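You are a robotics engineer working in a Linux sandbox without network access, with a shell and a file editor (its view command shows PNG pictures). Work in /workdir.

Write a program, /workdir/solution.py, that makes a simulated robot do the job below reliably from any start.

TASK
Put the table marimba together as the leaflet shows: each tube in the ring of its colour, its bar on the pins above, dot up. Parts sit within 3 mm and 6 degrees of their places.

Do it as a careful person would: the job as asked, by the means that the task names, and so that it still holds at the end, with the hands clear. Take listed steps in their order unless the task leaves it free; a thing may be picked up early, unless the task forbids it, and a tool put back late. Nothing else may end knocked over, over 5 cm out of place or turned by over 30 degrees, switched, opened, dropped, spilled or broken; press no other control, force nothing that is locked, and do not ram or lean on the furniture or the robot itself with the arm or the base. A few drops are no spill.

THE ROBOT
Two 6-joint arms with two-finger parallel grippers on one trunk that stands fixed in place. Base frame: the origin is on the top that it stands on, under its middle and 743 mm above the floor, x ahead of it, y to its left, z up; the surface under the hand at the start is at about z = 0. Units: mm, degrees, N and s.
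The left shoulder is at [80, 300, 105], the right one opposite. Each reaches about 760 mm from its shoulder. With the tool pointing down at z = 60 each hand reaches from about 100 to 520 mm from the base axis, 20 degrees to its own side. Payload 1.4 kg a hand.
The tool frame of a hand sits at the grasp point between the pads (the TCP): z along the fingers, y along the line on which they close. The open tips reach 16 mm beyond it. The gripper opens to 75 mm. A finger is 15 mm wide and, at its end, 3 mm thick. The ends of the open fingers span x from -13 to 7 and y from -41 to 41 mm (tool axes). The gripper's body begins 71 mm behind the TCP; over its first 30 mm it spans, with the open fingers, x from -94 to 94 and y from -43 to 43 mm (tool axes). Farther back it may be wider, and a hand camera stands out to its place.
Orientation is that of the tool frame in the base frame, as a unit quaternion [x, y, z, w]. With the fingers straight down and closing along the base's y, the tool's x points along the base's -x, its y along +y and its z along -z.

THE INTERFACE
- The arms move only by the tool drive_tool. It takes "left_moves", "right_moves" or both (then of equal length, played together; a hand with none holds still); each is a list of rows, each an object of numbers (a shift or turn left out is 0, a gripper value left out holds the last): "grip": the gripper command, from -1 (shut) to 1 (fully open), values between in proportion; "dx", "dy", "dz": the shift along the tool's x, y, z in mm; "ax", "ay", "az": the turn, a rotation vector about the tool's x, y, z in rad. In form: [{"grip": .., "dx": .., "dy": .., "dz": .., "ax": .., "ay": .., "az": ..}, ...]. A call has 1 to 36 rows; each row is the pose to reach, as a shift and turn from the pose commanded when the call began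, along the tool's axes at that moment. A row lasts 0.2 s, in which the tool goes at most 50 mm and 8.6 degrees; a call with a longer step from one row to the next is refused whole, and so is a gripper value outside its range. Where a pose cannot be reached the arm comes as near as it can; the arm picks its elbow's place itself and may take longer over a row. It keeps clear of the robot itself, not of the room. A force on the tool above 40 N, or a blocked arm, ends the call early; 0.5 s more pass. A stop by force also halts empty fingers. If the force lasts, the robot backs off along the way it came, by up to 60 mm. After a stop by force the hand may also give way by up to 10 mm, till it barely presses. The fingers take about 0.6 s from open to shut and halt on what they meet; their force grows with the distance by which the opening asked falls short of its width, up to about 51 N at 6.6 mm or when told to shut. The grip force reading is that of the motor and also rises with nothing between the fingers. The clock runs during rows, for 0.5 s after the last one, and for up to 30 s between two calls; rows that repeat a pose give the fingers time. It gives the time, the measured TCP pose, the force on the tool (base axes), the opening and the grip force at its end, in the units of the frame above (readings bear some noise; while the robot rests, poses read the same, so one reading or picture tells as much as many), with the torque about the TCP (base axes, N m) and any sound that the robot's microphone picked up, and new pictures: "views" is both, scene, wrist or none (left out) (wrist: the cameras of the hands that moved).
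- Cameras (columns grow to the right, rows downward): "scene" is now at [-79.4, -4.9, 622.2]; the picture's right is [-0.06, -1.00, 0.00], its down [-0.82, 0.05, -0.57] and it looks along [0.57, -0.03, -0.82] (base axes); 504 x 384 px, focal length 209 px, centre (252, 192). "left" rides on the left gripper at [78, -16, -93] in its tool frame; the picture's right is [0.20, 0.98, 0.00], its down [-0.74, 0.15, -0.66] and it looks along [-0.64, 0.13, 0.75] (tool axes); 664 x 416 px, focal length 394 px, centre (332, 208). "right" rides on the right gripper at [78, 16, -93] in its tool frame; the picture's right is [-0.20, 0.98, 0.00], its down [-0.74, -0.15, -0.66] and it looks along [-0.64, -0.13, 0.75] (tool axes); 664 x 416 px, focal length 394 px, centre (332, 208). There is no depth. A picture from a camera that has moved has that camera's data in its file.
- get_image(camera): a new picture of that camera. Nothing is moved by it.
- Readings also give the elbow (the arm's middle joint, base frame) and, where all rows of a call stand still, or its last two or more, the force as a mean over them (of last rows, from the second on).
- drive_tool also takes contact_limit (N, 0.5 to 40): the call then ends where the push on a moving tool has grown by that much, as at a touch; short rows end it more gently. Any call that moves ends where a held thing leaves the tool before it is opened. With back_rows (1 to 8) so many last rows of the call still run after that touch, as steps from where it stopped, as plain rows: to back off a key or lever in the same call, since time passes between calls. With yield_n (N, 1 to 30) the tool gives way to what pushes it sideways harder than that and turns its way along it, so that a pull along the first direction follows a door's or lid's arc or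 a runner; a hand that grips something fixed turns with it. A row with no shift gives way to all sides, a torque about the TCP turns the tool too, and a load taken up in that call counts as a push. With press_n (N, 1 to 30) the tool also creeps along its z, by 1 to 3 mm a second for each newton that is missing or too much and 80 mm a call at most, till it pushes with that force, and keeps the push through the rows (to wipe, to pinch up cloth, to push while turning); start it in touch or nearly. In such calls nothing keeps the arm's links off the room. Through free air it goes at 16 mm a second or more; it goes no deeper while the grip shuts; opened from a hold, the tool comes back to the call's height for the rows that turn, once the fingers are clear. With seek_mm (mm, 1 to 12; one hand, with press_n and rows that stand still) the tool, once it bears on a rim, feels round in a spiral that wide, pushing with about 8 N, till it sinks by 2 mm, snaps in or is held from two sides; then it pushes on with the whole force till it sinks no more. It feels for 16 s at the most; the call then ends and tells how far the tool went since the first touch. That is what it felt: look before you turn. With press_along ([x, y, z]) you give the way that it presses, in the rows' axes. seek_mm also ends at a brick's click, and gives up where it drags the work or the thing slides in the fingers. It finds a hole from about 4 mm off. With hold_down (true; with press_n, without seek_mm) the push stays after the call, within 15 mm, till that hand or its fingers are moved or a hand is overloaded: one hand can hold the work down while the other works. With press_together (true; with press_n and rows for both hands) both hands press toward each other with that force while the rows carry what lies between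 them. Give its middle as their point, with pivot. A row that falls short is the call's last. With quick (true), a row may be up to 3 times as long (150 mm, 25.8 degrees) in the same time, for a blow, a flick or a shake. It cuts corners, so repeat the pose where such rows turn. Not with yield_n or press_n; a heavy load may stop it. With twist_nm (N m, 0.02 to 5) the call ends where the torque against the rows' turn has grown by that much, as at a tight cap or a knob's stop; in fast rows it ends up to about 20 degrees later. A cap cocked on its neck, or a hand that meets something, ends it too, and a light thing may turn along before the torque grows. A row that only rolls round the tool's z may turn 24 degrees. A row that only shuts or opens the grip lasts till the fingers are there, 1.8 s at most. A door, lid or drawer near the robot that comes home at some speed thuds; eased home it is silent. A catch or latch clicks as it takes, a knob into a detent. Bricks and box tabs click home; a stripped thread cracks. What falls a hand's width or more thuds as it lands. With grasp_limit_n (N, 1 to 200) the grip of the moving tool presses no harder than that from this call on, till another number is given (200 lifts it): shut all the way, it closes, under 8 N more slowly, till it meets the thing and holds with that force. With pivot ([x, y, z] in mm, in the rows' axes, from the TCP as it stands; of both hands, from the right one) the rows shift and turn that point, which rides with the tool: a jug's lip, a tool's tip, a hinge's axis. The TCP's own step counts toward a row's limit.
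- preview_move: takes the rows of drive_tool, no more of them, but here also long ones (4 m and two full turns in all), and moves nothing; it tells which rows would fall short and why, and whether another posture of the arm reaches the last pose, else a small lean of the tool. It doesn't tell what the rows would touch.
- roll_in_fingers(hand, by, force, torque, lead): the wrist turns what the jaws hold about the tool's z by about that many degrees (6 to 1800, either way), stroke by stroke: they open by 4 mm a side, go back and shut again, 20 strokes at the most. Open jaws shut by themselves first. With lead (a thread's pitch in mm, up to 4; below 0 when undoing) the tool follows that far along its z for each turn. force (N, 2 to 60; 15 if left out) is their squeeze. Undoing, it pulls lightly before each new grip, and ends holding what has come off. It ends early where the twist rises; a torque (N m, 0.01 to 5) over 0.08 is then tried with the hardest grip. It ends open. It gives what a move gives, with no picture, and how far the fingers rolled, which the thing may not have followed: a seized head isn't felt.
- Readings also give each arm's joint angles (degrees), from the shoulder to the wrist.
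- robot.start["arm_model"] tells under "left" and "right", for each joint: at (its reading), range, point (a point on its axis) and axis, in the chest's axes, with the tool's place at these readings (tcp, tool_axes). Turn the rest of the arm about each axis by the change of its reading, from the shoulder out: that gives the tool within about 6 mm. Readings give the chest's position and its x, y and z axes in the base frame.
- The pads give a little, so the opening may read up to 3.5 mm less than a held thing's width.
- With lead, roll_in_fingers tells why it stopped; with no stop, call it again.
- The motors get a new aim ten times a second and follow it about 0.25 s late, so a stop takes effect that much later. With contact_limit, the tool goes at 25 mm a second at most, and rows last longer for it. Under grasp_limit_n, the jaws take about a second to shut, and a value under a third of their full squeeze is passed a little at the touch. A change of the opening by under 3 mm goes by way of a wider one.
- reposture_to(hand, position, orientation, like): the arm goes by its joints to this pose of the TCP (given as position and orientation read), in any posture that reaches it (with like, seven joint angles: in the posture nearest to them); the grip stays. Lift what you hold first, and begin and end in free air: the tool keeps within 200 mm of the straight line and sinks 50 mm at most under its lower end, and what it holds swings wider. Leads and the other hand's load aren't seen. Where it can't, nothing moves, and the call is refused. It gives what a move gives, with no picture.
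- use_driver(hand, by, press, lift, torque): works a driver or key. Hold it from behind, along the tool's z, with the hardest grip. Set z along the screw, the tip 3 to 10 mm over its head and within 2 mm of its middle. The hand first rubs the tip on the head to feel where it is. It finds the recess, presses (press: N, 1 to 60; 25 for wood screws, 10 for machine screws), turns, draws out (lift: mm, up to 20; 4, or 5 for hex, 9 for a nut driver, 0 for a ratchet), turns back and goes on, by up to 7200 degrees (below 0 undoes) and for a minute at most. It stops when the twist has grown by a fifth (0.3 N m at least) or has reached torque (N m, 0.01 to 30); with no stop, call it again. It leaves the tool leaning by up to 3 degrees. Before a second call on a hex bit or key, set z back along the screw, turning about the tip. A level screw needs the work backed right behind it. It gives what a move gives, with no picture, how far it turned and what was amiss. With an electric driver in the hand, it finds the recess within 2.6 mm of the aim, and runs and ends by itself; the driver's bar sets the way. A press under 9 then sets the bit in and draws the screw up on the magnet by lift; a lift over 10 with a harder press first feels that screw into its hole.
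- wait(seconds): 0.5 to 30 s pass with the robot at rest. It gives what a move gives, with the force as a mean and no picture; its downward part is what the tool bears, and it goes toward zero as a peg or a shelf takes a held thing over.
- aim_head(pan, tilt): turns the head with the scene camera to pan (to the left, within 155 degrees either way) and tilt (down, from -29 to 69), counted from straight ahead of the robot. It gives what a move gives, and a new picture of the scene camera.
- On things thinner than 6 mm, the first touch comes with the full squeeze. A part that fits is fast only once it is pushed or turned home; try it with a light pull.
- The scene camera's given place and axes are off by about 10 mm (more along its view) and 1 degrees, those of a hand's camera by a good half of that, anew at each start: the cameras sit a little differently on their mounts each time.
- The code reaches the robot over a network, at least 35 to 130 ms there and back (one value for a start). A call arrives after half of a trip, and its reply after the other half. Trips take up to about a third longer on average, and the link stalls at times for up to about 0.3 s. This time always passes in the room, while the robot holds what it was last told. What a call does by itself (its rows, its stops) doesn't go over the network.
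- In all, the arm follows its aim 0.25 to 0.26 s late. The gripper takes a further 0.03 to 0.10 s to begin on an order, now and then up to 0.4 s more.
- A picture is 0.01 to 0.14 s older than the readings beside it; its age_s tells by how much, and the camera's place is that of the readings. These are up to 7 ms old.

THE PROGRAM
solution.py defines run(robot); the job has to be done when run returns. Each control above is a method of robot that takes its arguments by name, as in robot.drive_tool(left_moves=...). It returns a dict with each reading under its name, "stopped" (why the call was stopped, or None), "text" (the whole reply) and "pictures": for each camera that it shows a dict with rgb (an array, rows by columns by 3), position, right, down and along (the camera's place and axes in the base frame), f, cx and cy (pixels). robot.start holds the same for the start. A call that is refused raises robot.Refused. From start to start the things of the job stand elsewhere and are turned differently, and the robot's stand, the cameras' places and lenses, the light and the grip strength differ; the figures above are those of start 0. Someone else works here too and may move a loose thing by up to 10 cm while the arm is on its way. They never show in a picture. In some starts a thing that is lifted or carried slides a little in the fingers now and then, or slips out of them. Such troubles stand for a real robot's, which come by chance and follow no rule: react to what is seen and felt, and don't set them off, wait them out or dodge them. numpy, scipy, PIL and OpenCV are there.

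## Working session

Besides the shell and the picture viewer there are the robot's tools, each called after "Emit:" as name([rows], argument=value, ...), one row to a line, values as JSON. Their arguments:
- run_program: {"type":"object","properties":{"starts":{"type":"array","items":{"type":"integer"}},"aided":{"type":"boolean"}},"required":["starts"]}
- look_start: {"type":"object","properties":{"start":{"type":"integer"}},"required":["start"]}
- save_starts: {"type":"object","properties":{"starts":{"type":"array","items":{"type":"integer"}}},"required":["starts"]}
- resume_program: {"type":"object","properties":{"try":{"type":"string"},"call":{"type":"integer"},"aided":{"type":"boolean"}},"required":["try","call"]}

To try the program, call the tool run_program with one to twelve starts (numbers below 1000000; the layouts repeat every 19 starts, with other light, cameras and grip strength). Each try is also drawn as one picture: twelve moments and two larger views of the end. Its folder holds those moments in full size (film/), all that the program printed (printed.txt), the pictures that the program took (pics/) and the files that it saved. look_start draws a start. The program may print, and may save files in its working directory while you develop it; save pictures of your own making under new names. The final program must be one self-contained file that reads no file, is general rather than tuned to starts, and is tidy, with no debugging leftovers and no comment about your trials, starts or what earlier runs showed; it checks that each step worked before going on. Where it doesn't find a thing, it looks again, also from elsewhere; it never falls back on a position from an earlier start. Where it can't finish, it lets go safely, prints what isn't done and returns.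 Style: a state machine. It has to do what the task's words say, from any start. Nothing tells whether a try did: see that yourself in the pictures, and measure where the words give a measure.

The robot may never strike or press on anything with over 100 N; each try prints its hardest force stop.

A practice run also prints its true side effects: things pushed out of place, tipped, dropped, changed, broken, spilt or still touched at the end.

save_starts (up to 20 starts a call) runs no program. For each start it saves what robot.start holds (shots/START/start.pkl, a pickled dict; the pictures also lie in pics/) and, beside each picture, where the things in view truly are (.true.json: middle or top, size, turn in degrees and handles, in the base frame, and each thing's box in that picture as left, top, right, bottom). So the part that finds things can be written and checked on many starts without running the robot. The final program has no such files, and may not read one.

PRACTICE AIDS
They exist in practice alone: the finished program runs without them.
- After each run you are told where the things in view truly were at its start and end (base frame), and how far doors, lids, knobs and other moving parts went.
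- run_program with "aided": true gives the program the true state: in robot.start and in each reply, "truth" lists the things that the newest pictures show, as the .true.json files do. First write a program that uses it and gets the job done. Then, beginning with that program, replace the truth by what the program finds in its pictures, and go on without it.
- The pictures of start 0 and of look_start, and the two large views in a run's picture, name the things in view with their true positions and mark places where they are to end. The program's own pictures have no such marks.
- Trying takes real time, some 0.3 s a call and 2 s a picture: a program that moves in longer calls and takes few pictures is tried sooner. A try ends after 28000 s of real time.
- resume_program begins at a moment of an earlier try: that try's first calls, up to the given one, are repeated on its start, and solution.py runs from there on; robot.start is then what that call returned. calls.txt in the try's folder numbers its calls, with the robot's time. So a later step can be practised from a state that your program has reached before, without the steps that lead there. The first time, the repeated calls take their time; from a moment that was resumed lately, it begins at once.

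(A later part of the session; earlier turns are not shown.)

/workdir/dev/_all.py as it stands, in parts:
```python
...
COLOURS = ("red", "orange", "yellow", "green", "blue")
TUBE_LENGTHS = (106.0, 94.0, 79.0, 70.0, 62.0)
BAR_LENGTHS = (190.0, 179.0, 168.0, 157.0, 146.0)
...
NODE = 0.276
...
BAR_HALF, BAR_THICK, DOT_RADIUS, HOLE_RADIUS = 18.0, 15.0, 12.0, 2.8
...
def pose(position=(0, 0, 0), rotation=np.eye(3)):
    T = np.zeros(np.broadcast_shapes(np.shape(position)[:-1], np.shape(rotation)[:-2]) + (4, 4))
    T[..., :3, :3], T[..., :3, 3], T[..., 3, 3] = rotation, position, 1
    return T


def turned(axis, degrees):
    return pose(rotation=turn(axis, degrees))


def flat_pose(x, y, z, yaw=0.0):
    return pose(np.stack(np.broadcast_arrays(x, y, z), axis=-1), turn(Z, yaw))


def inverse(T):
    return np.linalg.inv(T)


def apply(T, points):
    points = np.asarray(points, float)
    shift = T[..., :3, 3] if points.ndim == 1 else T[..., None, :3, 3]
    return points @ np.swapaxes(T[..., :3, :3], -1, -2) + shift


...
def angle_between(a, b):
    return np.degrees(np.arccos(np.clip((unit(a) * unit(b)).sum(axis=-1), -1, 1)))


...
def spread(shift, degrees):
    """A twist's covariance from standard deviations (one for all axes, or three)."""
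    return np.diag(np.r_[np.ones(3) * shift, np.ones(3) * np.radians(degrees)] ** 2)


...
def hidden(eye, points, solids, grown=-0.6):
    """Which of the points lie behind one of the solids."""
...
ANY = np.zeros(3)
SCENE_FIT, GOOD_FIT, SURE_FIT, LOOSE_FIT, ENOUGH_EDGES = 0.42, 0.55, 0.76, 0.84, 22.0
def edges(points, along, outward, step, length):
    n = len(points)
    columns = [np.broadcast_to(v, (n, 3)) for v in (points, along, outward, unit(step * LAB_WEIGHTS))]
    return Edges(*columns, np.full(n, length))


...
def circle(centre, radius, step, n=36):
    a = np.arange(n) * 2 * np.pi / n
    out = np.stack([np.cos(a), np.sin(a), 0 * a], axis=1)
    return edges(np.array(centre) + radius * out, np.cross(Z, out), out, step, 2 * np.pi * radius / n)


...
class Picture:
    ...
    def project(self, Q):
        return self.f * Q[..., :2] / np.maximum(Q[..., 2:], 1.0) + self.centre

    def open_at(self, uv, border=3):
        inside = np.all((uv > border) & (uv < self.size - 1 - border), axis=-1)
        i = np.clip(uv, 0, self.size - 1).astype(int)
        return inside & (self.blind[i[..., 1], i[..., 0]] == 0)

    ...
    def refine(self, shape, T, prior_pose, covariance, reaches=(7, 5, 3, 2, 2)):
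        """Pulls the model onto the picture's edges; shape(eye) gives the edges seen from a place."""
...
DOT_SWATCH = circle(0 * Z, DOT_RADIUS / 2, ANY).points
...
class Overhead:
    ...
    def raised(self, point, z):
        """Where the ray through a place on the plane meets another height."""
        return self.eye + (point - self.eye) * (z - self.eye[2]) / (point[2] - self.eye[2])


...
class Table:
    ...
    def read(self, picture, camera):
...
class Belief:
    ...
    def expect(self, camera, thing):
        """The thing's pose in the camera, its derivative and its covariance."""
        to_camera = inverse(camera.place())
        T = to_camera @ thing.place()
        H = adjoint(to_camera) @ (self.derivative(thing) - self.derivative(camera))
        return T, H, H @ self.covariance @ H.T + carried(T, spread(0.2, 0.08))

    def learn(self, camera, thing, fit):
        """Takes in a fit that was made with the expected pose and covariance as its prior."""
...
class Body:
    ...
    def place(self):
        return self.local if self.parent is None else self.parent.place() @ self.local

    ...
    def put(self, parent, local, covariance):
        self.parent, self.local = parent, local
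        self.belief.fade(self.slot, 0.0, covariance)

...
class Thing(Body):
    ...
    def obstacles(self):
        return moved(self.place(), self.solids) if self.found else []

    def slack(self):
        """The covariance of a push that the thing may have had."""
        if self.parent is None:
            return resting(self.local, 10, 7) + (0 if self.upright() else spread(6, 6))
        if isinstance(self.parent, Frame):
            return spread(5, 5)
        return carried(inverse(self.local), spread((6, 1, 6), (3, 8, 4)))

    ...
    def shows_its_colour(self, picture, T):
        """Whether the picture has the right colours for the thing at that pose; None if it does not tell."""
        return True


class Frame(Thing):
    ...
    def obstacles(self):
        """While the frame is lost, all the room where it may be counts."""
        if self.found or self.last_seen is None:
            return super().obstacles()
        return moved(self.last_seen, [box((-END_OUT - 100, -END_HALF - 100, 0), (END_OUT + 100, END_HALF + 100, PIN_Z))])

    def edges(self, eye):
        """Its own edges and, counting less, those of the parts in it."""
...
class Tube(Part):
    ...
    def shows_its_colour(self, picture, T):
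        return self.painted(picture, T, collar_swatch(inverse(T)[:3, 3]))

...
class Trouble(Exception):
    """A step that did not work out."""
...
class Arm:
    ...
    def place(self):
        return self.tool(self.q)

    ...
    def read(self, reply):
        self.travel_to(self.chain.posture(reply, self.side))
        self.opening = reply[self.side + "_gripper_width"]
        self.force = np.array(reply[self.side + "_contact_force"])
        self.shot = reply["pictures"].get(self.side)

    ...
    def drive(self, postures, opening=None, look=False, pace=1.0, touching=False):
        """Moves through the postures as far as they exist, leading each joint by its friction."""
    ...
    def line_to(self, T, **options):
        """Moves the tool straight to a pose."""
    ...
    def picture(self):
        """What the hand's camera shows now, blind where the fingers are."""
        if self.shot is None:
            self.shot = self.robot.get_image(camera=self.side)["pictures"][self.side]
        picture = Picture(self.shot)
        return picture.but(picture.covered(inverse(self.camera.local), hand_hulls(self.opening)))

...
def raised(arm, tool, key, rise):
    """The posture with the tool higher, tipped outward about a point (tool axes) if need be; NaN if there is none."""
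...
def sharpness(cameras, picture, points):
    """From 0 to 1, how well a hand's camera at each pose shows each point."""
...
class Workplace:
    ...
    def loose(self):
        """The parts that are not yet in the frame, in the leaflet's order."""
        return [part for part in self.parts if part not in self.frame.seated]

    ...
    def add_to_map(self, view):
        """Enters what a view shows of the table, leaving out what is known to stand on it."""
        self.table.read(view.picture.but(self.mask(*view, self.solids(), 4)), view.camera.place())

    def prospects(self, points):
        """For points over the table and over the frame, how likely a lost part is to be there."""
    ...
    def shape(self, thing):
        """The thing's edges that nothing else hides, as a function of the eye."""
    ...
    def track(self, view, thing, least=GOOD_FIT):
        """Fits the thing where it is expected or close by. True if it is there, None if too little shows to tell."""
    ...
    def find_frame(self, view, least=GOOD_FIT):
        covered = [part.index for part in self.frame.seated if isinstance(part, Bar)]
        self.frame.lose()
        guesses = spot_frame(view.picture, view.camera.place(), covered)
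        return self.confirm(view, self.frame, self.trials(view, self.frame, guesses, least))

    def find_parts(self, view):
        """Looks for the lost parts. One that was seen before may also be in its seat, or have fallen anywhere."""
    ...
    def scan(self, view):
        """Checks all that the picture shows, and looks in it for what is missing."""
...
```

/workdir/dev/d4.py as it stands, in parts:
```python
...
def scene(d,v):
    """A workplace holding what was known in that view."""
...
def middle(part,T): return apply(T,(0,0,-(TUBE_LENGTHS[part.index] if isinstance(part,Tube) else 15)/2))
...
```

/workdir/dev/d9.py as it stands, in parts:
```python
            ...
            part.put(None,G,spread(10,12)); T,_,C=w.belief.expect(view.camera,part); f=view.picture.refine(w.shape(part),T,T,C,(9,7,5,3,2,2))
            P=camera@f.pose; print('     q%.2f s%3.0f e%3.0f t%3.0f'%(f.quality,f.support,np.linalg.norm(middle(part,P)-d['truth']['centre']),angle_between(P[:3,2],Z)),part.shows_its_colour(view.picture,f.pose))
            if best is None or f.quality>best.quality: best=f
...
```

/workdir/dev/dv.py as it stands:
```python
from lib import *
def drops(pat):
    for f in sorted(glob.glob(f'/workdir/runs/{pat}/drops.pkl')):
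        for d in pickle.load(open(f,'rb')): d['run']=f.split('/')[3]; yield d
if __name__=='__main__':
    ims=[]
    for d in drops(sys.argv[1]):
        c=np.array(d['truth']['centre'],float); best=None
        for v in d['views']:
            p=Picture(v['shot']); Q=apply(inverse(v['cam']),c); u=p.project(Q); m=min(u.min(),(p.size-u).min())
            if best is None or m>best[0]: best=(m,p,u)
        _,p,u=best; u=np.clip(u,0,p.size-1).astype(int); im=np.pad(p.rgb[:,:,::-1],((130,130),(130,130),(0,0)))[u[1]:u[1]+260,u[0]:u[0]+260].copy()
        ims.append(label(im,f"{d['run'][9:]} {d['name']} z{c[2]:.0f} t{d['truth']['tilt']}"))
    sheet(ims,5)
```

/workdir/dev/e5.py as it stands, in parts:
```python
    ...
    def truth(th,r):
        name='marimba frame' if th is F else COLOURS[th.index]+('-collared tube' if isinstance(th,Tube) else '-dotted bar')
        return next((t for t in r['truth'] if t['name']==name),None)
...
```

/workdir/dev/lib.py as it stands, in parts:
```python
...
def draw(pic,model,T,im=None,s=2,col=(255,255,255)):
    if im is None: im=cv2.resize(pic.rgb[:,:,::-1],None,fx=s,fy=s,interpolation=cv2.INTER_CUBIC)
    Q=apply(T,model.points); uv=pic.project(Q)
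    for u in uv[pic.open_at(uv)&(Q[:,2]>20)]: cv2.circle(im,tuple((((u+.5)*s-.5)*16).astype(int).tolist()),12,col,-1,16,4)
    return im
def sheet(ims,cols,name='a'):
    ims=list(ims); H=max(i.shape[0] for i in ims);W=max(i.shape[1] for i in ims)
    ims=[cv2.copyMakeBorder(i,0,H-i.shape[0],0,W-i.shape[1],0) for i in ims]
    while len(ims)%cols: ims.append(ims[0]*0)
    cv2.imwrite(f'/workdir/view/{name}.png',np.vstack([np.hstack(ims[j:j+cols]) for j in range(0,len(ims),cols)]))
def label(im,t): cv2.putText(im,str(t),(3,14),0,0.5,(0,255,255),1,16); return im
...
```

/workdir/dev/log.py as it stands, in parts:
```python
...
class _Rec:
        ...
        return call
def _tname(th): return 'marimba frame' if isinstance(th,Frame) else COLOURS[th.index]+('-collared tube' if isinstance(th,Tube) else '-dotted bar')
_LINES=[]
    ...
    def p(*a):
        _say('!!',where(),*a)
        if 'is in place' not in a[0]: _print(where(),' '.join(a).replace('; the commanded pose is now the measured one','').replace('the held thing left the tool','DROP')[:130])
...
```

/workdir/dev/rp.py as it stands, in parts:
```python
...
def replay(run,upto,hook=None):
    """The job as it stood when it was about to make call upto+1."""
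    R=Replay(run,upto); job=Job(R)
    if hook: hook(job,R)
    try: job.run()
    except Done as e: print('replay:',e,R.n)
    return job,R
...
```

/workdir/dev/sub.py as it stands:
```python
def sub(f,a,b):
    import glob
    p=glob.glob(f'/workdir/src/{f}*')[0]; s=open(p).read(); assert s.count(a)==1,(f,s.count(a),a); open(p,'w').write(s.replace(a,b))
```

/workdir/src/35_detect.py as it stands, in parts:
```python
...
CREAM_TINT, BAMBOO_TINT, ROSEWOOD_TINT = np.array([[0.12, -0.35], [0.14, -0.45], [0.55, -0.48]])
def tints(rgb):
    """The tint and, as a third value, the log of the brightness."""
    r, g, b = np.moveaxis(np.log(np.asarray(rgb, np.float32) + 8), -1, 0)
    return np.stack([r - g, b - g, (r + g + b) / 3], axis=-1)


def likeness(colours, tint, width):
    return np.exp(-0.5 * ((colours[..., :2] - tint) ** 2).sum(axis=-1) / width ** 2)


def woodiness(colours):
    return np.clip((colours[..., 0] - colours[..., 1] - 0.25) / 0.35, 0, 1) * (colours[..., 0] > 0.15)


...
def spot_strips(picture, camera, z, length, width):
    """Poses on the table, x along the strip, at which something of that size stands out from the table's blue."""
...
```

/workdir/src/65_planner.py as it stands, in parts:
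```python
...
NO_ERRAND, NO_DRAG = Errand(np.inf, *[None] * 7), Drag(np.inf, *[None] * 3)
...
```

```bash
cd /workdir/dev; cat >> ../src/35_detect.py <<'E'


def spot_holes(picture, most=9):
    """The pixels of small dark spots that have plain rosewood all around them."""
    colours = tints(cv2.GaussianBlur(picture.rgb, (0, 0), 1.0))
    wood, score = likeness(colours, ROSEWOOD_TINT, 0.35).astype(np.float32), 0
    for radius in (4, 6, 9, 13):
        rim = np.round(circle(0 * Z, radius, ANY, 12).points[:, :2]).astype(int)
        darkest, plainest = (np.min([np.roll(v, shift, (0, 1)) for shift in rim], axis=0) for v in (colours[..., 2], wood))
        score = np.maximum(score, (darkest - cv2.GaussianBlur(colours[..., 2], (0, 0), radius / 4)) * plainest)
    score = (score * (picture.blind == 0)).astype(np.float32)
    v, u = np.nonzero((score >= cv2.dilate(score, np.ones((15, 15), np.uint8))) & (score > 0.15))
    return np.c_[u, v][np.argsort(-score[v, u])[:most]], wood


def spot_bars_by_holes(picture, camera, length):
    """Guesses at a bar that lies or leans with either face up: two holes with rosewood between them."""
    holes, wood = spot_holes(picture)
    heights = np.arange(10, 260, 2.0)[:, None]
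    for pair in itertools.combinations(holes, 2):
        u, v = np.round(np.linspace(*pair, 20)).astype(int).T
        rays = np.c_[(np.array(pair) - picture.centre) / picture.f, np.ones(2)] @ camera[:3, :3].T
        for slope in (-40, -20, 0, 20, 40) * int(np.median(wood[v, u]) > 0.5 and rays[:, 2].max() < -0.2):
            levels = heights + np.array([-NODE, NODE]) * length * np.sin(np.radians(slope))
            ends = camera[:3, 3] + rays * ((levels - camera[2, 3]) / rays[:, 2])[..., None]
            errors = np.abs(np.linalg.norm(ends[:, 1] - ends[:, 0], axis=1) - 2 * NODE * length)
            a, b = ends[errors.argmin()]
            if errors.min() < 2:
                yield flat_pose(*(a + b) / 2, np.degrees(np.arctan2(*(b - a)[1::-1]))) @ turned(Y, -float(slope))
E
cat > ed.py <<'E'
from sub import sub
sub('47','''        for T in spot_strips(table, camera, 12,''','''        for T in spot_bars_by_holes(picture, camera, BAR_LENGTHS[self.index]):
            yield from (T @ turned(X, roll) @ turned(X, 180.0) @ pose(BAR_THICK * Z) for roll in (-30, 0, 30))
        for T in spot_strips(table, camera, 12,''')
E
python ed.py; cat /tmp/d55.txt
cat > d10.py <<'E'
from d4 import *
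ims=[]
for n,d in enumerate(drops(sys.argv[1])):
    if 'bar' not in d['name'] or (len(sys.argv)>2 and d['truth']['centre'][2]<float(sys.argv[2])): continue
    print(n,d['run'],d['name'],d['truth']['centre'])
    for k,v in enumerate(d['views']):
        w,view,part=scene(d,v); t=time.time(); holes,wood=spot_holes(view.picture); G=list(spot_bars_by_holes(view.picture,v['cam'],BAR_LENGTHS[part.index])); t1=time.time()-t
        im=view.picture.rgb[:,:,::-1].copy()
        for j,h in enumerate(holes): cv2.circle(im,tuple(h.tolist()),14,(0,255,255),1)
        st={}; learn=w.belief.learn
        def l2(c,th,f): st[th]=f; learn(c,th,f)
        w.belief.learn=l2; t=time.time(); w.find_parts(view); s='-'
        if part.found:
            P=part.place(); f=st[part]; e=np.linalg.norm(middle(part,P)-d['truth']['centre']); s='q%.2f s%3.0f e%3.0f t%3.0f'%(f.quality,f.support,e,angle_between(P[:3,2],Z)); draw(view.picture,part.edges(inverse(f.pose)[:3,3]),f.pose,im,1)
        print('   ',k,len(holes),len(G),'%.1f %.1f'%(t1,time.time()-t),s); ims.append(label(cv2.resize(im,None,fx=.75,fy=.75,interpolation=cv2.INTER_AREA),f'{n}.{k} {s}'))
sheet(ims[:16],4)
E
python d10.py '039*' 50
```

```text
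4 039_start29 yellow bar [258.0, 133.0, 149.0]
    0 9 57 0.3 11.2 q0.98 s 79 e  9 t177
    1 9 40 0.3 8.1 -
    2 9 81 0.3 12.5 q0.87 s 82 e  9 t179
    3 3 9 0.2 2.1 -
    4 6 41 0.2 5.0 -
    5 7 51 0.2 6.3 -
    6 9 52 0.2 6.8 -
    7 2 3 0.2 1.5 -
```

View /workdir/view/a.png

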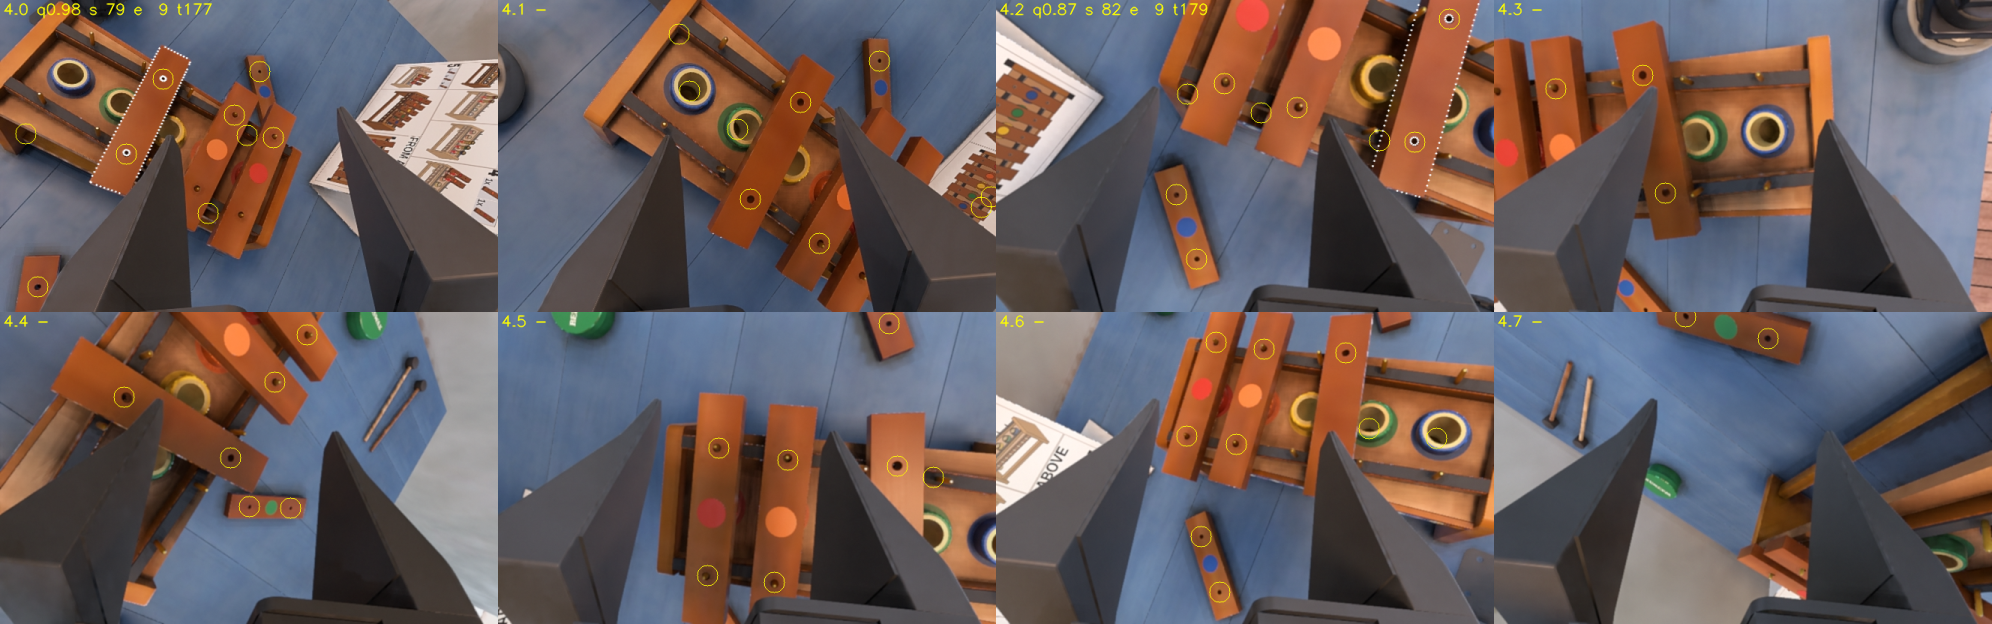

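```bash
cd /workdir/dev; cat /tmp/d55.txt; cat > ed.py <<'E'
from sub import sub
s=open('/workdir/src/35_detect.py').read(); s=s[:s.index('def spot_bars_by_holes')]
s+='''def spot_undersides(picture, camera, length):
    """Guesses at the underside of a bar that lies or leans: two holes with nothing but rosewood between them."""
    holes, wood = spot_holes(picture)
    for pair in itertools.combinations(holes, 2):
        between = np.linspace(*pair, 24)[2:-2]
        u, v = np.round(between[picture.open_at(between)]).astype(int).T
        rays = np.c_[(np.array(pair) - picture.centre) / picture.f, np.ones(2)] @ camera[:3, :3].T
        if len(u) < 10 or np.sort(wood[v, u])[1] < 0.5 or rays[:, 2].max() > -0.2:
            continue
        for slope in (-40.0, -20.0, 0.0, 20.0, 40.0):
            levels = np.arange(10, 260, 2.0)[:, None] + np.array([NODE, -NODE]) * length * np.sin(np.radians(slope))
            ends = camera[:3, 3] + rays * ((levels - camera[2, 3]) / rays[:, 2])[..., None]
            errors = np.abs(np.linalg.norm(ends[:, 1] - ends[:, 0], axis=1) - 2 * NODE * length)
            a, b = ends[errors.argmin()]
            if errors.min() < 2:
                yield flat_pose(*(a + b) / 2, np.degrees(np.arctan2(*(b - a)[1::-1]))) @ turned(Y, slope)
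'''
open('/workdir/src/35_detect.py','w').write(s)
sub('47','''spot_bars_by_holes(picture, camera, BAR_LENGTHS[self.index]):
            yield from (T @ turned(X, roll) @ turned(X, 180.0) @ pose(BAR_THICK * Z) for roll in (-30, 0, 30))''','''spot_undersides(picture, camera, BAR_LENGTHS[self.index]):
            yield from (T @ turned(X, roll) @ pose(BAR_THICK * Z) for roll in (150.0, 180.0, 210.0))''')
E
python ed.py; sed -i 's/spot_bars_by_holes/spot_undersides/' d10.py
cat > d11.py <<'E'
from d4 import *
for n,d in enumerate(drops('039*')):
  if 'bar' in d['name'] and d['truth']['centre'][2]>50:
    for k,v in enumerate(d['views']):
        w,view,part=scene(d,v); camera=v['cam']; res=[]
        GG=list(spot_undersides(view.picture,camera,BAR_LENGTHS[part.index]))
        for G0 in GG:
          for roll in (150.,180.,210.):
            G=G0@turned(X,roll)@pose(15*Z)
            part.put(None,G,spread(10,12)); T,_,C=w.belief.expect(view.camera,part); f=view.picture.refine(w.shape(part),T,T,C,(9,7,5,3,2,2))
            P=camera@f.pose; uv = view.picture.project(apply(f.pose, DOT_SWATCH + [[(x, 0, -BAR_THICK)] for x in (-24, 0, 24)]))
            res.append((f.quality,f.support,np.linalg.norm(middle(part,P)-d['truth']['centre']),angle_between(P[:3,2],Z),part.shows_its_colour(view.picture,f.pose),np.linalg.norm((0.5, -1, 0.5) @ view.picture.colours(uv).mean(axis=1))))
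        print(n,k,len(GG),['q%.2f s%.0f e%.0f t%.0f %s %.1f'%r for r in sorted(res,key=lambda r:-r[0])[:3]])
E
python d11.py
```

```text
4 0 29 ['q1.00 s3 e233 t132 False 27.2', 'q1.00 s58 e8 t178 True 0.4', 'q0.98 s79 e9 t177 True 0.4']
4 1 0 []
4 2 17 ['q1.00 s6 e198 t160 False 7.1', 'q1.00 s5 e198 t144 True 5.9', 'q0.87 s82 e9 t179 True 1.5']
4 3 5 ['q0.92 s87 e9 t180 None 3.2', 'q0.92 s89 e9 t180 None 3.2', 'q0.91 s78 e9 t179 None 3.3']
4 4 5 ['q0.90 s66 e8 t178 None 13.8', 'q0.89 s99 e9 t178 None 14.9', 'q0.88 s99 e9 t179 None 14.8']
4 5 23 ['q1.00 s4 e187 t134 False 23.3', 'q1.00 s4 e199 t143 False 24.1', 'q0.84 s46 e93 t171 False 25.3']
4 6 19 ['q0.83 s76 e87 t164 False 20.6', 'q0.82 s40 e91 t175 False 20.1', 'q0.81 s75 e87 t165 False 20.6']
4 7 0 []
```

```bash
cd /workdir/dev; sed -i 's/np.sort(wood\[v, u\])\[1\] < 0.5/np.sort(wood[v, u])[1] < 0.25/' ../src/35_detect.py; sleep 20; cat /tmp/d55.txt; ps aux | grep dump.py | head -3; python d11.py
```

```text
agent    10628  0.0  0.0   4320  2648 ?        S    05:05   0:00 grep dump.py
4 0 43 ['q1.00 s3 e233 t132 False 27.2', 'q1.00 s58 e8 t178 True 0.4', 'q0.98 s79 e9 t177 True 0.4']
4 1 22 ['q0.28 s6 e58 t144 False 6.5', 'q0.26 s37 e103 t159 False 7.5', 'q0.25 s23 e49 t124 False 9.0']
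4 2 52 ['q1.00 s6 e198 t160 False 7.1', 'q1.00 s5 e198 t144 True 5.9', 'q0.87 s82 e9 t179 True 1.5']
4 3 9 ['q0.92 s87 e9 t180 None 3.2', 'q0.92 s89 e9 t180 None 3.2', 'q0.91 s78 e9 t179 None 3.3']
4 4 9 ['q0.90 s66 e8 t178 None 13.8', 'q0.89 s99 e9 t178 None 14.9', 'q0.88 s99 e9 t179 None 14.8']
4 5 30 ['q1.00 s4 e187 t134 False 23.3', 'q1.00 s4 e199 t143 False 24.1', 'q0.84 s46 e93 t171 False 25.3']
4 6 24 ['q0.83 s76 e87 t164 False 20.6', 'q0.82 s40 e91 t175 False 20.1', 'q0.81 s75 e87 t165 False 20.6']
4 7 0 []
```

```bash
cd /workdir/dev; cat > d12.py <<'E'
from d4 import *
d=[d for d in drops('039_start29') if 'yellow bar' in d['name']][0]
for k in (0,1,2,3,4):
    w,view,part=scene(d,d['views'][k]); p=view.picture; holes,wood=spot_holes(p); col=tints(cv2.GaussianBlur(p.rgb,(0,0),1.))
    a,b=holes[:2]; pts=np.round(np.linspace(a,b,24)[2:-2]).astype(int); print(k,a,b,wood[pts[:,1],pts[:,0]].round(1)); print(col[pts[::3,1],pts[::3,0]].round(2).tolist())
E
python d12.py
```

```text
0 [168 205] [217 105] [1.  0.9 0.9 0.9 0.9 0.9 0.9 0.9 0.9 0.9 0.9 0.9 0.8 0.8 0.9 0.9 0.9 0.9 0.9 0.8]
[[0.6299999952316284, -0.550000011920929, 4.570000171661377], [0.6299999952316284, -0.5899999737739563, 4.559999942779541], [0.6499999761581421, -0.6000000238418579, 4.53000020980835], [0.6700000166893005, -0.5799999833106995, 4.480000019073486], [0.6800000071525574, -0.6499999761581421, 4.440000057220459], [0.699999988079071, -0.5899999737739563, 4.409999847412109], [0.6899999976158142, -0.5899999737739563, 4.449999809265137]]
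1 [508  81] [403 136] [1.  0.9 0.9 0.  0.  0.  0.  0.  0.  0.  0.  0.  0.1 0.9 0.4 0.3 0.3 0.4 0.4 0.4]
[[0.5299999713897705, -0.46000000834465027, 4.429999828338623], [-0.03999999910593033, 0.1899999976158142, 4.039999961853027], [-0.1899999976158142, 0.23000000417232513, 4.489999771118164], [-0.1599999964237213, 0.23000000417232513, 4.5], [0.10000000149011612, 0.14000000059604645, 4.559999942779541], [0.75, -0.9700000286102295, 4.230000019073486], [0.75, -0.8999999761581421, 4.25]]
2 [604  25] [558 189] [0.9 0.9 1.  1.  1.  0.9 0.9 0.9 0.9 0.9 0.9 0.9 0.9 0.9 0.9 0.9 0.9 1.  1.  1. ]
[[0.6000000238418579, -0.36000001430511475, 4.75], [0.6000000238418579, -0.38999998569488525, 4.739999771118164], [0.6299999952316284, -0.3700000047683716, 4.699999809265137], [0.6100000143051147, -0.33000001311302185, 4.71999979019165], [0.6200000047683716, -0.3400000035762787, 4.679999828338623], [0.6299999952316284, -0.36000001430511475, 4.650000095367432], [0.6000000238418579, -0.4099999964237213, 4.710000038146973]]
3 [198 100] [228 257] [0.6 0.7 0.1 0.1 0.1 0.2 0.2 0.1 0.2 0.6 0.9 0.9 0.8 0.8 0.7 0.7 0.7 0.9 0.9 0.8]
[[0.699999988079071, -0.7900000214576721, 4.429999828338623], [0.0, 0.07000000029802322, 4.539999961853027], [0.10000000149011612, 0.019999999552965164, 4.510000228881836], [0.3700000047683716, -0.18000000715255737, 4.349999904632568], [0.6000000238418579, -0.6899999976158142, 4.059999942779541], [0.6399999856948853, -0.7599999904632568, 4.050000190734863], [0.5799999833106995, -0.6299999952316284, 4.170000076293945]]
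4 [307 194] [165 113] [0.9 1.  1.  1.  1.  1.  1.  1.  1.  1.  1.  1.  1.  0.2 0.2 0.2 0.2 1.  0.9 0.9]
[[0.47999998927116394, -0.3799999952316284, 4.28000020980835], [0.5400000214576721, -0.44999998807907104, 4.309999942779541], [0.5699999928474426, -0.41999998688697815, 4.300000190734863], [0.6000000238418579, -0.5, 4.289999961853027], [0.6299999952316284, -0.5099999904632568, 4.179999828338623], [0.09000000357627869, -0.05000000074505806, 4.139999866485596], [0.5799999833106995, -0.6200000047683716, 4.190000057220459]]
```

```bash
cd /workdir/dev; cat > ed.py <<'E'
from sub import sub
s=open('/workdir/src/35_detect.py').read(); s=s[:s.index('def spot_holes')]
s+='''def spot_holes(colours, blind, most=10):
    """The pixels of small dark spots that have wood all around them."""
    brightness, wood, score = colours[..., 2], woodiness(colours), 0
    for radius in (4, 6, 9, 13):
        rim = np.round(circle(0 * Z, radius, ANY, 12).points[:, :2]).astype(int)
        darkest, on_wood = (np.min([np.roll(v, shift, (0, 1)) for shift in rim], axis=0) for v in (brightness, wood))
        score = np.maximum(score, (darkest - cv2.GaussianBlur(brightness, (0, 0), radius / 4)) * on_wood * ~blind)
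    v, u = np.nonzero((score >= cv2.dilate(score, np.ones((15, 15), np.uint8))) & (score > 0.15))
    return np.c_[u, v][np.argsort(-score[v, u])[:most]]


def spot_undersides(picture, camera, length):
    """Guesses at the underside of a bar that lies or leans: two holes with nothing but plain wood between them."""
    colours = tints(cv2.GaussianBlur(picture.rgb, (0, 0), 1.0))
    for pair in itertools.combinations(spot_holes(colours, picture.blind > 0), 2):
        u, v = np.round(np.linspace(*pair, 26)[3:-3]).astype(int).T
        rays = np.c_[(np.array(pair) - picture.centre) / picture.f, np.ones(2)] @ camera[:3, :3].T
        if np.linalg.norm(np.diff(colours[v, u], axis=0), axis=1).max() > 0.22 or rays[:, 2].max() > -0.2:
            continue
        for slope in (-40.0, -20.0, 0.0, 20.0, 40.0):
            levels = np.arange(10, 260, 2.0)[:, None] + np.array([NODE, -NODE]) * length * np.sin(np.radians(slope))
            ends = camera[:3, 3] + rays * ((levels - camera[2, 3]) / rays[:, 2])[..., None]
            errors = np.abs(np.linalg.norm(ends[:, 1] - ends[:, 0], axis=1) - 2 * NODE * length)
            a, b = ends[errors.argmin()]
            if errors.min() < 2:
                yield flat_pose(*(a + b) / 2, np.degrees(np.arctan2(*(b - a)[1::-1]))) @ turned(Y, slope)
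'''
open('/workdir/src/35_detect.py','w').write(s)
E
python ed.py; cat /tmp/d55.txt; python d11.py
```

```text
039_start55 [('red tube', 2, [614.0, 142.0, 17.0]), ('orange tube', 1, [418.0, 247.0, 144.0]), ('yellow tube', 1, [362.0, 165.0, 141.0]), ('green tube', 1, [387.0, 397.0, 17.0]), ('green tube', 1, [340.0, 416.0, 16.0]), ('red bar', 8, [421.0, 179.0, 159.0])]
4 0 4 ['q0.99 s58 e9 t178 True 0.4', 'q0.97 s78 e9 t178 True 0.4', 'q0.97 s78 e8 t178 True 0.4']
4 1 5 ['q0.96 s87 e8 t179 True 1.1', 'q0.94 s100 e8 t180 True 1.1', 'q0.94 s91 e8 t180 True 1.1']
4 2 9 ['q1.00 s6 e198 t160 False 7.1', 'q1.00 s5 e198 t144 True 5.9', 'q0.84 s81 e9 t179 True 1.5']
4 3 0 []
4 4 4 ['q0.28 s28 e77 t163 None 5.5', 'q0.20 s20 e81 t145 None 7.4', 'q0.18 s22 e48 t146 None 3.2']
4 5 0 []
4 6 0 []
4 7 4 ['q0.25 s9 e253 t143 None 4.4', 'q0.24 s11 e251 t160 None 5.6', 'q0.14 s13 e231 t146 False 8.5']
10 0 7 ['q0.99 s112 e5 t135 True 1.1', 'q0.85 s85 e12 t129 True 1.6', 'q0.53 s63 e31 t157 True 1.6']
10 1 4 ['q1.00 s42 e12 t140 True 0.3', 'q0.98 s85 e5 t135 True 0.4', 'q0.80 s32 e28 t148 True 0.3']
10 2 3 ['q0.44 s24 e254 t136 True 0.9', 'q0.41 s22 e250 t140 True 3.2', 'q0.38 s23 e226 t141 True 5.0']
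10 3 3 ['q0.32 s14 e156 t126 None 8.7', 'q0.26 s17 e133 t131 None 1.7', 'q0.25 s12 e154 t139 None 6.4']
10 4 5 ['q0.98 s119 e5 t135 True 4.3', 'q0.70 s34 e33 t148 True 3.0', 'q0.56 s21 e332 t143 False 13.1']
10 5 0 []
10 6 1 ['q0.61 s20 e135 t148 None 2.3', 'q0.42 s13 e134 t143 None 4.4', 'q0.41 s13 e133 t160 None 6.4']
10 7 0 []
```

```bash
cd /workdir/dev; cat > ed.py <<'E'
from sub import sub
sub('60','''        for swing in (20, -20, 40, -40, 60, -60):
            part.put(part.parent, pose(8 * Z) @ turned(Y, swing) @ pose(-8 * Z) @ held, part.slack())
            if self.track(view, part, SURE_FIT):
''','''        shifts = [0 * Z] + [held[:3, :3] @ part.axis * way for way in (22, -22)] + [20 * X, -20 * X, -20 * Z]
        for swing, shift in itertools.product((0, 20, -20, 40, -40, 60, -60), shifts):
            part.put(part.parent, pose(8 * Z) @ turned(Y, swing) @ pose(shift - 8 * Z) @ held, part.slack())
            if self.track(view, part, SURE_FIT):
'''.replace('[0 * Z] + [held[:3, :3] @ part.axis * way for way in (22, -22)] + [20 * X, -20 * X, -20 * Z]','[0 * Z, 20 * X, -20 * X, 20 * Z, -20 * Z]'))
sub('60','''        if self.track(view, self.frame) is False and not self.find_frame(view):
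            raise Trouble("the frame is not where it was")
''','''        if self.track(view, self.frame) is False:
            self.find_parts(view)
            if self.track(view, self.frame) is False and not self.find_frame(view):
                raise Trouble("the frame is not where it was")
''')
sub('70','''        unchecked = np.ones(len(points))
''','')
sub('70','weights = work.prospects(points) * unchecked','weights = work.prospects(points) * self.unchecked')
sub('70','''            work.scan(view)
            work.add_to_map(view)
            if all(part.found for part in work.parts):
                return self.choose
            eye = arm.camera.place()
            seen = sharpness(eye, view.picture, points) * ~hidden(eye[:3, 3], points, work.frame.obstacles())
            unchecked *= 1 - 0.9 * np.clip(2 * seen, 0, 1)
''','''            eye = arm.camera.place()
            seen = sharpness(eye, view.picture, points) * ~hidden(eye[:3, 3], points, work.frame.obstacles())
            self.unchecked *= 1 - 0.9 * np.clip(2 * seen, 0, 1)
            work.scan(view)
            work.add_to_map(view)
            if all(part.found for part in work.parts):
                return self.choose
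''')
sub('70','''        if not work.loose():
            return self.inspect
''','''        self.unchecked = 1.0
        if not work.loose():
            return self.inspect
''')
sub('70','self.errand, self.drag, self.calibrated = NO_ERRAND, NO_DRAG, False','self.errand, self.drag, self.calibrated, self.unchecked = NO_ERRAND, NO_DRAG, False, 1.0')
sub('70','''        arm.line_to(arm.place() @ pose(-15 * Z), pace=0.6, touching=True)
        arm.drive([raised(arm, arm.place() @ pose((15 - distance) * Z), 0 * Z, 0)], **options)
''','''        arm.drive([raised(arm, arm.place() @ pose(-back * Z), 0 * Z, 0) for back in (7, 15)], pace=0.6, touching=True)
        arm.drive([raised(arm, arm.place() @ pose((15 - distance) * Z), 0 * Z, 0)], **options)
''')
E
python ed.py; cat ../src/65_planner.py
```

```text
# An errand takes a part to a spot on the table or, for None, to its seat. The open tool comes to approach,
# and shuts on the width, which brings it to grasp (both in the part's axes).
Errand = namedtuple("Errand", "cost part arm grasp approach opening width spot")
# A drag leads the frame through poses with the tool at grasp (the frame's axes).
Drag = namedtuple("Drag", "cost arm grasp poses")
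LAST_RESORT, DEAD_END = 55.0, 200.0
NO_ERRAND, NO_DRAG = Errand(np.inf, *[None] * 7), Drag(np.inf, *[None] * 3)


def plain_errand(cost, part, arm, g, approach, spot=None):
    return Errand(cost, part, arm, part.grasps[g], approach, part.opening(approach), part.width, spot)


def cheapest(options):
    return min(options, key=lambda option: option.cost)


def shortened(path, clear):
    """The path without the postures that can be skipped."""
    kept = [0]
    while kept[-1] < len(path) - 1:
        skips = (n for n in range(len(path) - 1, kept[-1] + 1, -1) if clear(path[[kept[-1], n]]))
        kept.append(next(skips, kept[-1] + 1))
    return path[kept]


class Planner:
    """Chooses arms, grasps, spots and viewpoints. Costs tell how awkward they are."""

    HAND_POINTS = np.array([(0, 0, 0), (-90, 0, -70), (0, 60, -70)], float)

    def __init__(self, work):
        self.work, self.rng = work, np.random.default_rng(0)
        self.snags = []

    def snag_costs(self, tools):
        """Costs that keep the hand away from the poses in which a grasp has failed."""
        offsets = (apply(tools, self.HAND_POINTS) - apply(snag, self.HAND_POINTS) for snag in self.snags)
        return sum(25 * np.exp(-(np.linalg.norm(offset, axis=-1).max(axis=-1) / 35) ** 2) for offset in offsets)

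    def picking(self, arm, part, place, *ignored, slanted=True):
        """For each grasp: the cost of taking the part from a place, and the tool's best pose in the part's axes."""
        obstacles = self.work.obstacles(arm, part, *ignored)
        best, approaches = np.full(len(part.grasps), np.inf), part.grasps.copy()
        for slant, slant_cost in part.slants if slanted else part.slants[:1]:
            index = np.flatnonzero(best > slant_cost + 1)
            centres = pose(part.grasps[index, :3, 3])
            tools = part.spins[:, None] @ centres @ slant @ inverse(centres) @ part.grasps[index]
            at = place @ tools
            stretch = np.array([at, at @ pose(-STAND_OFF * Z), pose(30 * Z) @ at])
            costs = stretch_costs(arm, stretch, obstacles, part.opening(slant)) + slant_cost + self.snag_costs(at)
            better = costs.min(axis=0) < best[index]
            best[index[better]] = costs.min(axis=0)[better]
            approaches[index[better]] = tools[costs.argmin(axis=0), np.arange(len(index))][better]
        return best, approaches

    def seating(self, arm, part, grasps, frame, rough=False):
        """For each grasp: the cost of seating the part, and its best spin."""
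        at = frame @ part.seat @ part.spins[:, None] @ grasps
        stretch = np.array([pose((part.entry + HOVER) * Z) @ at, pose(part.release(grasps)[:, None] * Z) @ at])
        obstacles = None
        if not rough:
            earlier = self.work.parts[:self.work.parts.index(part)]
            inside = [solid for other in earlier for solid in moved(other.seat, other.solids)] + Frame.solids
            obstacles = self.work.obstacles(arm, self.work.frame, part, *earlier) + moved(frame, inside)
        costs = stretch_costs(arm, stretch, obstacles, RELEASE_OPENING, -1.0) + (tilt_of(grasps) / 25) ** 2
        costs = np.where(part.release(grasps) < 26, costs, np.inf)
        if not rough:
            lens = arm.outlook()
            Q = apply(inverse(stretch[0] @ arm.camera.local) @ frame, LANDMARKS)
            costs += 6 * np.exp(-(lens.open_at(lens.project(Q)) & (Q[..., 2] > 30)).sum(axis=-1) / 3)
        return costs.min(axis=0), part.spins[costs.argmin(axis=0)]

    def seat_costs(self, part, frame, rough=False):
        return np.array([self.seating(arm, part, part.grasps, frame, rough)[0] for arm in self.work.arms]) + part.grasp_costs

    def direct(self, part):
        """The errand that takes the part straight to its seat."""
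        seats, options = self.seat_costs(part, self.work.frame.place()), [NO_ERRAND]
        for arm, seat in zip(self.work.arms, seats):
            costs, approaches = self.picking(arm, part, part.place())
            g = (costs + seat).argmin()
            options.append(plain_errand(costs[g] + seat[g], part, arm, g, approaches[g]))
        return cheapest(options)

    def free_spots(self, part, rests, avoid):
        """Poses for the part on bare table, always drawn in the same order, and how crowded each is."""
        work, table, rng = self.work, self.work.table, np.random.default_rng(0)
        room = table.room(table.seen & ~table.bare) * table.within(np.array(work.footholds))
        cells = rng.permutation(table.GRID.reshape(-1, 3))
        yaws, ways = rng.uniform(0, 360, len(cells)), rng.integers(len(rests), size=len(cells))
        index = np.flatnonzero(table.at(table.bare & (room > 35), cells))[:2000]
        spots = flat_pose(*cells[index].T, yaws[index]) @ rests[ways[index]]
        points = apply(spots, part.balls[:, :3])
        obstacles = MAST + work.fences + work.solids(part) + avoid + [s for arm in work.arms for s in arm_foot(arm)]
        gaps = (clearance(points, obstacles, 110.0) - part.balls[:, 3]).min(axis=1)
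        free = (gaps > 30) & (table.at(room, points).min(axis=1) > 30)
        return spots[free], 3 * np.clip(1 - gaps[free] / 90, 0, 1)

    def relay(self, part, frame, avoid):
        """The first errand on the easiest way, by spots on the table, to the seat in the frame at that pose."""
        arms, best = self.work.arms, NO_ERRAND
        picks = [self.picking(arm, part, part.place()) for arm in arms]
        first = np.array([costs for costs, _ in picks]) + part.grasp_costs / 2
        seats = self.seat_costs(part, frame)
        spots, crowding = self.free_spots(part, part.rests[:1] if part.upright() else part.rests, avoid)
        holds = []
        for n in range(1, min(len(spots), 240) + 1):
            if np.isinf(first.min()) or best.cost < 12 + n / 5:
                break
            holds.append([self.picking(arm, part, spots[n - 1], slanted=False)[0] for arm in arms])
            if n % 40 == 0 or n == len(spots):
                there = np.array(holds).reshape(n, -1)
                hops = np.array([(there + costs + np.tile(part.grasp_costs, 2) / 2).min(axis=1) for costs in there]) + 6
                onward = np.minimum((there + seats.ravel()).min(axis=1), DEAD_END) + crowding[:n]
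                for _ in range(3):
                    onward = np.minimum(onward, (hops + onward).min(axis=1) + crowding[:n])
                costs = first + np.array(holds) + onward[:, None, None]
                k, a, g = np.unravel_index(costs.argmin(), costs.shape)
                best = plain_errand(costs[k, a, g], part, arms[a], g, picks[a][1][g], spots[k])
        return best

    def rescue(self, part):
        """The errand that gets hold of a badly lying part in any way, with the fingers barely open."""
        options = [NO_ERRAND]
        for arm, (grasps, width) in itertools.product(self.work.arms, part.last_resorts()):
            at, opening = part.place() @ grasps, width + 9
            stretch = np.array([at @ pose(-back * Z) for back in (0, 20, 45, STAND_OFF)] + [pose(30 * Z) @ at])
            costs = stretch_costs(arm, stretch, self.work.obstacles(arm, part), opening, -1.0, 1.0) + self.snag_costs(at)
            costs += LAST_RESORT + part.looseness(grasps)
            g = costs.argmin()
            options.append(Errand(costs[g], part, arm, grasps[g], grasps[g], opening, width, None))
        return cheapest(options)

    def make_room(self, part):
        """The errand that takes away one of the neighbours which keep both hands from the part."""
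        work, points = self.work, apply(part.place(), part.balls[:, :3])
        neighbours = sorted(set(work.loose()) - {part}, key=lambda other: clearance(points, other.obstacles(), 200.0).min())
        for n in range(1, min(len(neighbours), 4) + 1):
            then = min(self.picking(arm, part, part.place(), *neighbours[:n])[0].min() for arm in work.arms)
            if then < 25:
                keep_free = [cylinder(*part.place()[:2, 3], 0, 100, 120)]
                errand = cheapest(self.relay(other, work.frame.place(), keep_free) for other in neighbours[:n])
                return errand._replace(cost=LAST_RESORT + then + errand.cost)
        return NO_ERRAND

    def setting_down(self, arm, spot):
        """The pose for what the arm holds: the spot if that can be reached, else a free one, else where it came from."""
        part = arm.load
        spots, costs = (values[:120] for values in self.free_spots(part, part.rests, []))
        costs = costs + 10 * (spots[:, 2, 2] < 0.9)
        if spot is not None:
            spots, costs = np.r_[[spot], spots], np.r_[-20, costs]
        places, leaning = part.layings(spots)
        at = places @ inverse(part.local)
        stretch = np.array([at, at @ pose(-40 * Z), pose(30 * Z) @ at])
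        costs = costs[:, None] + leaning + self.snag_costs(at)
        costs = costs + stretch_costs(arm, stretch, self.work.obstacles(arm), arm.opening + 14, most_askew=0.7)
        if not np.isfinite(costs).any():
            return part.last_seen
        return places[np.unravel_index(costs.argmin(), costs.shape)]

    def turning_over(self, arm):
        """The tool's poses that lay a bar, held from its underside, on a free spot with its dot up, and the spot."""
        part = arm.load
        spots, crowding = (values[:100] for values in self.free_spots(part, part.rests[:1], []))
        spots, crowding = (spots[:, None] @ part.spins).reshape(-1, 4, 4), np.repeat(crowding, 2)
        arcs, steepness = part.topplings(inverse(part.local))
        arcs = spots[:, None] @ arcs[:, None]
        stretch = np.r_[arcs[::-1], [arcs[-1] @ pose(-40 * Z), pose(30 * Z) @ arcs[0]]]
        costs = stretch_costs(arm, stretch, self.work.obstacles(arm), arm.opening + 14, most_askew=0.5)
        costs += crowding[:, None] + steepness
        if not np.isfinite(costs).any():
            return None, None
        k, way = np.unravel_index(costs.argmin(), costs.shape)
        return arcs[:, k, way], spots[k]

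    def reach_cost(self, frame):
        """How awkward the worst of the seats that are left would be with the frame at that pose."""
        loose = self.work.loose()
        bars = [part for part in loose if isinstance(part, Bar)]
        return max(self.seat_costs(part, frame, rough=True).min() for part in {loose[0], *bars[::2], loose[-1]})

    def swept(self, poses):
        return [solid for T in poses for solid in moved(T, [box((-END_OUT, -END_HALF, 0), (END_OUT, END_HALF, PIN_Z))])]

    def in_the_way(self, poses):
        """The parts that the frame would meet."""
        first, later = self.swept(poses[:1]), self.swept(poses[1:])
        gaps = {part: [(clearance(apply(part.place(), part.balls[:, :3]), solids) - part.balls[:, 3]).min()
                       for solids in (first, later)] for part in self.work.loose()}
        return [part for part, (now, then) in gaps.items() if then < min(20, now - 3)]

    def drag(self):
        """The least pull at an end board that brings every seat within easy reach."""
        work, table, start = self.work, self.work.table, self.work.frame.place()
        room = table.room(table.seen & ~table.bare)
        fixed = MAST + work.fences + [solid for arm in work.arms for solid in arm_foot(arm)]
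        best = NO_DRAG
        for end, swerve in itertools.product((1, -1), range(-105, 106, 15)):
            poses = trail(start, end, yaw_of(start) + 90 * (1 - end) + swerve, 15)
            points = apply(poses, FOOTPRINT)
            gaps = np.minimum(clearance(points, fixed), table.at(room, points)).min(axis=1)
            grasps = np.array([flat_pose(end * HANDLE, 0, 0, side) @ pinch(0 * Z, pitch, 0 * Z)
                               for side in (90, -90) for pitch in range(-20, 41, 10)])
            grasps = pose((SHELF_Z + 2.5 - tip_height(grasps))[:, None] * Z) @ grasps
            for n in range(2, len(poses)):
                stretch = np.r_[poses[:n + 1, None] @ grasps, poses[[0, n], None] @ grasps @ pose(-35 * Z)]
                obstacles = [work.obstacles(arm, work.frame, *work.frame.seated) for arm in work.arms]
                holds = np.array([stretch_costs(arm, stretch, solids, BOARD_OPENING) for arm, solids in zip(work.arms, obstacles)])
                cost = holds.min() / 2 + n / 4 + abs(swerve) / 90 + 1.5 * len(self.in_the_way(poses[:n + 1]))
                if gaps[n] < min(22, gaps[0] - 6) or cost >= best.cost:
                    break
                a, g = np.unravel_index(holds.argmin(), holds.shape)
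                best = cheapest([best, Drag(cost + 2 * self.reach_cost(poses[n]), work.arms[a], grasps[g], poses[:n + 1])])
        return best

    def candidate_paths(self, arm, goal):
        """The straight way and many that rise or swerve, the shortest first.

        A load is best kept level, low and in the open.
        """
        ends, n = np.array([arm.q, goal]), 400
        sizes = np.r_[0, self.rng.uniform(0.05, 1, n - 1)][:, None, None]
        rises = self.rng.uniform((0, -40, -30, -20, 0, 0), (0, 0, 20, 10, 0, 0), (n, 2, 6))
        swerves = self.rng.normal(size=(n, 3, 6)) * (10, 15, 15, 15, 20, 20)
        swerves *= self.rng.random((n, 3, 1)) < [[0.2], [0.5], [0.2]]
        vias = ends + sizes * rises
        vias = np.stack([vias[:, 0], vias.mean(axis=1), vias[:, 1]], axis=1) + sizes * swerves
        vias = np.clip(vias, np.minimum(arm.chain.low + 3, ends.min(axis=0)), np.maximum(arm.chain.high - 3, ends.max(axis=0)))
        paths = np.concatenate([np.tile(ends[0], (n, 1, 1)), vias, np.tile(ends[1], (n, 1, 1))], axis=1)
        costs = travel_cost(paths[:, 1:], paths[:, :-1]).sum(axis=1) + sway(arm, vias).max(axis=1)
        if arm.load:
            points = arm.tool(vias)[..., :3, 3]
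            costs += (points[..., 2] / 4 - clearance(points, self.work.fences, 170.0) / 2).mean(axis=1)
        return paths[np.argsort(costs)]

    def winding_path(self, arm, goal, clear):
        """A way found by growing a tree of clear steps from either end, or None."""
        trees, bounds = ([[arm.q]], [[goal]]), np.array([arm.q, goal, arm.PARKED])
        low = np.maximum(bounds.min(axis=0) - (20, 40, 30, 30, 20, 30), arm.chain.low)
        high = np.minimum(bounds.max(axis=0) + (20, 10, 30, 10, 20, 30), arm.chain.high)

        def nearest(tree, q):
            return tree[travel_cost(np.array([way[-1] for way in tree]), q).argmin()]

        for n in range(3000):
            target = self.rng.uniform(low, high)
            way = nearest(trees[n % 2], target)
            step = way[-1] + (target - way[-1]) * min(1, self.rng.uniform(5, 35) / travel_cost(way[-1], target))
            if clear([way[-1], step]):
                trees[n % 2].append(way + [step])
                other = nearest(trees[1 - n % 2], step)
                if clear([step, other[-1]]):
                    path = np.array(way + [step] + other[::-1])
                    return shortened(path[::-1] if n % 2 else path, clear)
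        return None

    def path(self, arm, goal):
        """Postures that lead to the goal clear of everything and above whatever may be on the table, or None."""
        obstacles, ends = self.work.obstacles(arm), np.array([arm.q, goal])
        standing = [TUBE_LENGTHS[part.index] for part in self.work.loose() if isinstance(part, Tube) and part is not arm.load]
        end_gaps, end_heights = room_for(arm, ends, obstacles, arm.opening, arm.load)
        end_tips = arm.tool(ends)[:, :3, 3]

        def clear(path, wanted=15, slope=0.05, floor=40):
            q = densified(path, 2.5)
            if arm.chain.margin(q).min() < min(2.0, arm.chain.margin(ends).min()) - 0.1:
                return False
            away = np.linalg.norm(arm.tool(q)[:, None, :3, 3] - end_tips, axis=2)
            gaps, heights = room_for(arm, q, obstacles, arm.opening, arm.load)
            return (np.all(gaps > np.minimum(wanted, (end_gaps - 3 + slope * away).min(axis=1)))
                    and np.all(heights > np.minimum(floor, (end_heights - 3 + 2 * slope * away).min(axis=1))))

        paths = self.candidate_paths(arm, goal)
        for demands in ((30, 0.2, 20 + max([35] + standing)), ()):
            for path in paths:
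                if clear(path, *demands):
                    return path
        return self.winding_path(arm, goal, clear)

    def lookouts(self, arm, points, weights, then=None, roll=(-110, 110), height=135.0):
        """Safe postures from which the hand's camera sees much of the points, best first: (gain, posture)."""
        q = self.rng.uniform((-115, -45, 25, 10, 35, roll[0]), (130, 55, 140, 85, 145, roll[1]), (5000, 6))
        if then is not None:
            q[2000:] = then + self.rng.normal(size=(3000, 6)) * (12, 18, 18, 20, 20, 30)
        q = q[(arm.chain.margin(q) > 3) & (np.abs(arm.chain.tool(q)[:, 2, 3] - height - 130) < 130) & (sway(arm, q) < 22)]
        cameras = arm.tool(q) @ arm.camera.local
        seen = sharpness(cameras, arm.outlook(), points)
        detours = travel_cost(arm.q, q) / 1000 + (0 if then is None else travel_cost(q, then) / 120)
        order = np.argsort(-(seen @ weights) * np.exp(-detours))[:400]
        obstacles = self.work.obstacles(arm)
        gaps, heights = room_for(arm, q[order], obstacles, arm.opening, arm.load)
        order = order[(gaps > 40) & (heights > height)][:30]
        screens = MAST + moved(self.work.frame.place(), FRAME_SOLIDS) + arm_foot(arm)
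        gains = [(seen[i] * ~hidden(cameras[i, :3, 3], points, screens)) @ weights * np.exp(-detours[i]) for i in order]
        return sorted(zip(gains, q[order]), key=lambda option: -option[0])
```

```bash
cd /workdir/dev; cat > t9.py <<'E'
from rp import *
def hook(job,R):
    w=job.work; tl=w.track_load
    def t2(view,part):
        b=part.local; t=time.time(); r=tl(view,part)
        if R.n>=109:
            tr=R.truth[COLOURS[part.index]+'-collared tube']; print(R.n,part.name,r,part.local[:3,3]-b[:3,3],angle_between(part.local[:3,2],b[:3,2]),apply(part.place(),(0,0,-TUBE_LENGTHS[part.index]/2))-tr['centre'],time.time()-t)
        return r
    w.track_load=t2
job,R=replay('039_start33',111,hook)
E
python t9.py
```

```text
replay: differs at 20: drive_tool vs get_image 20
```

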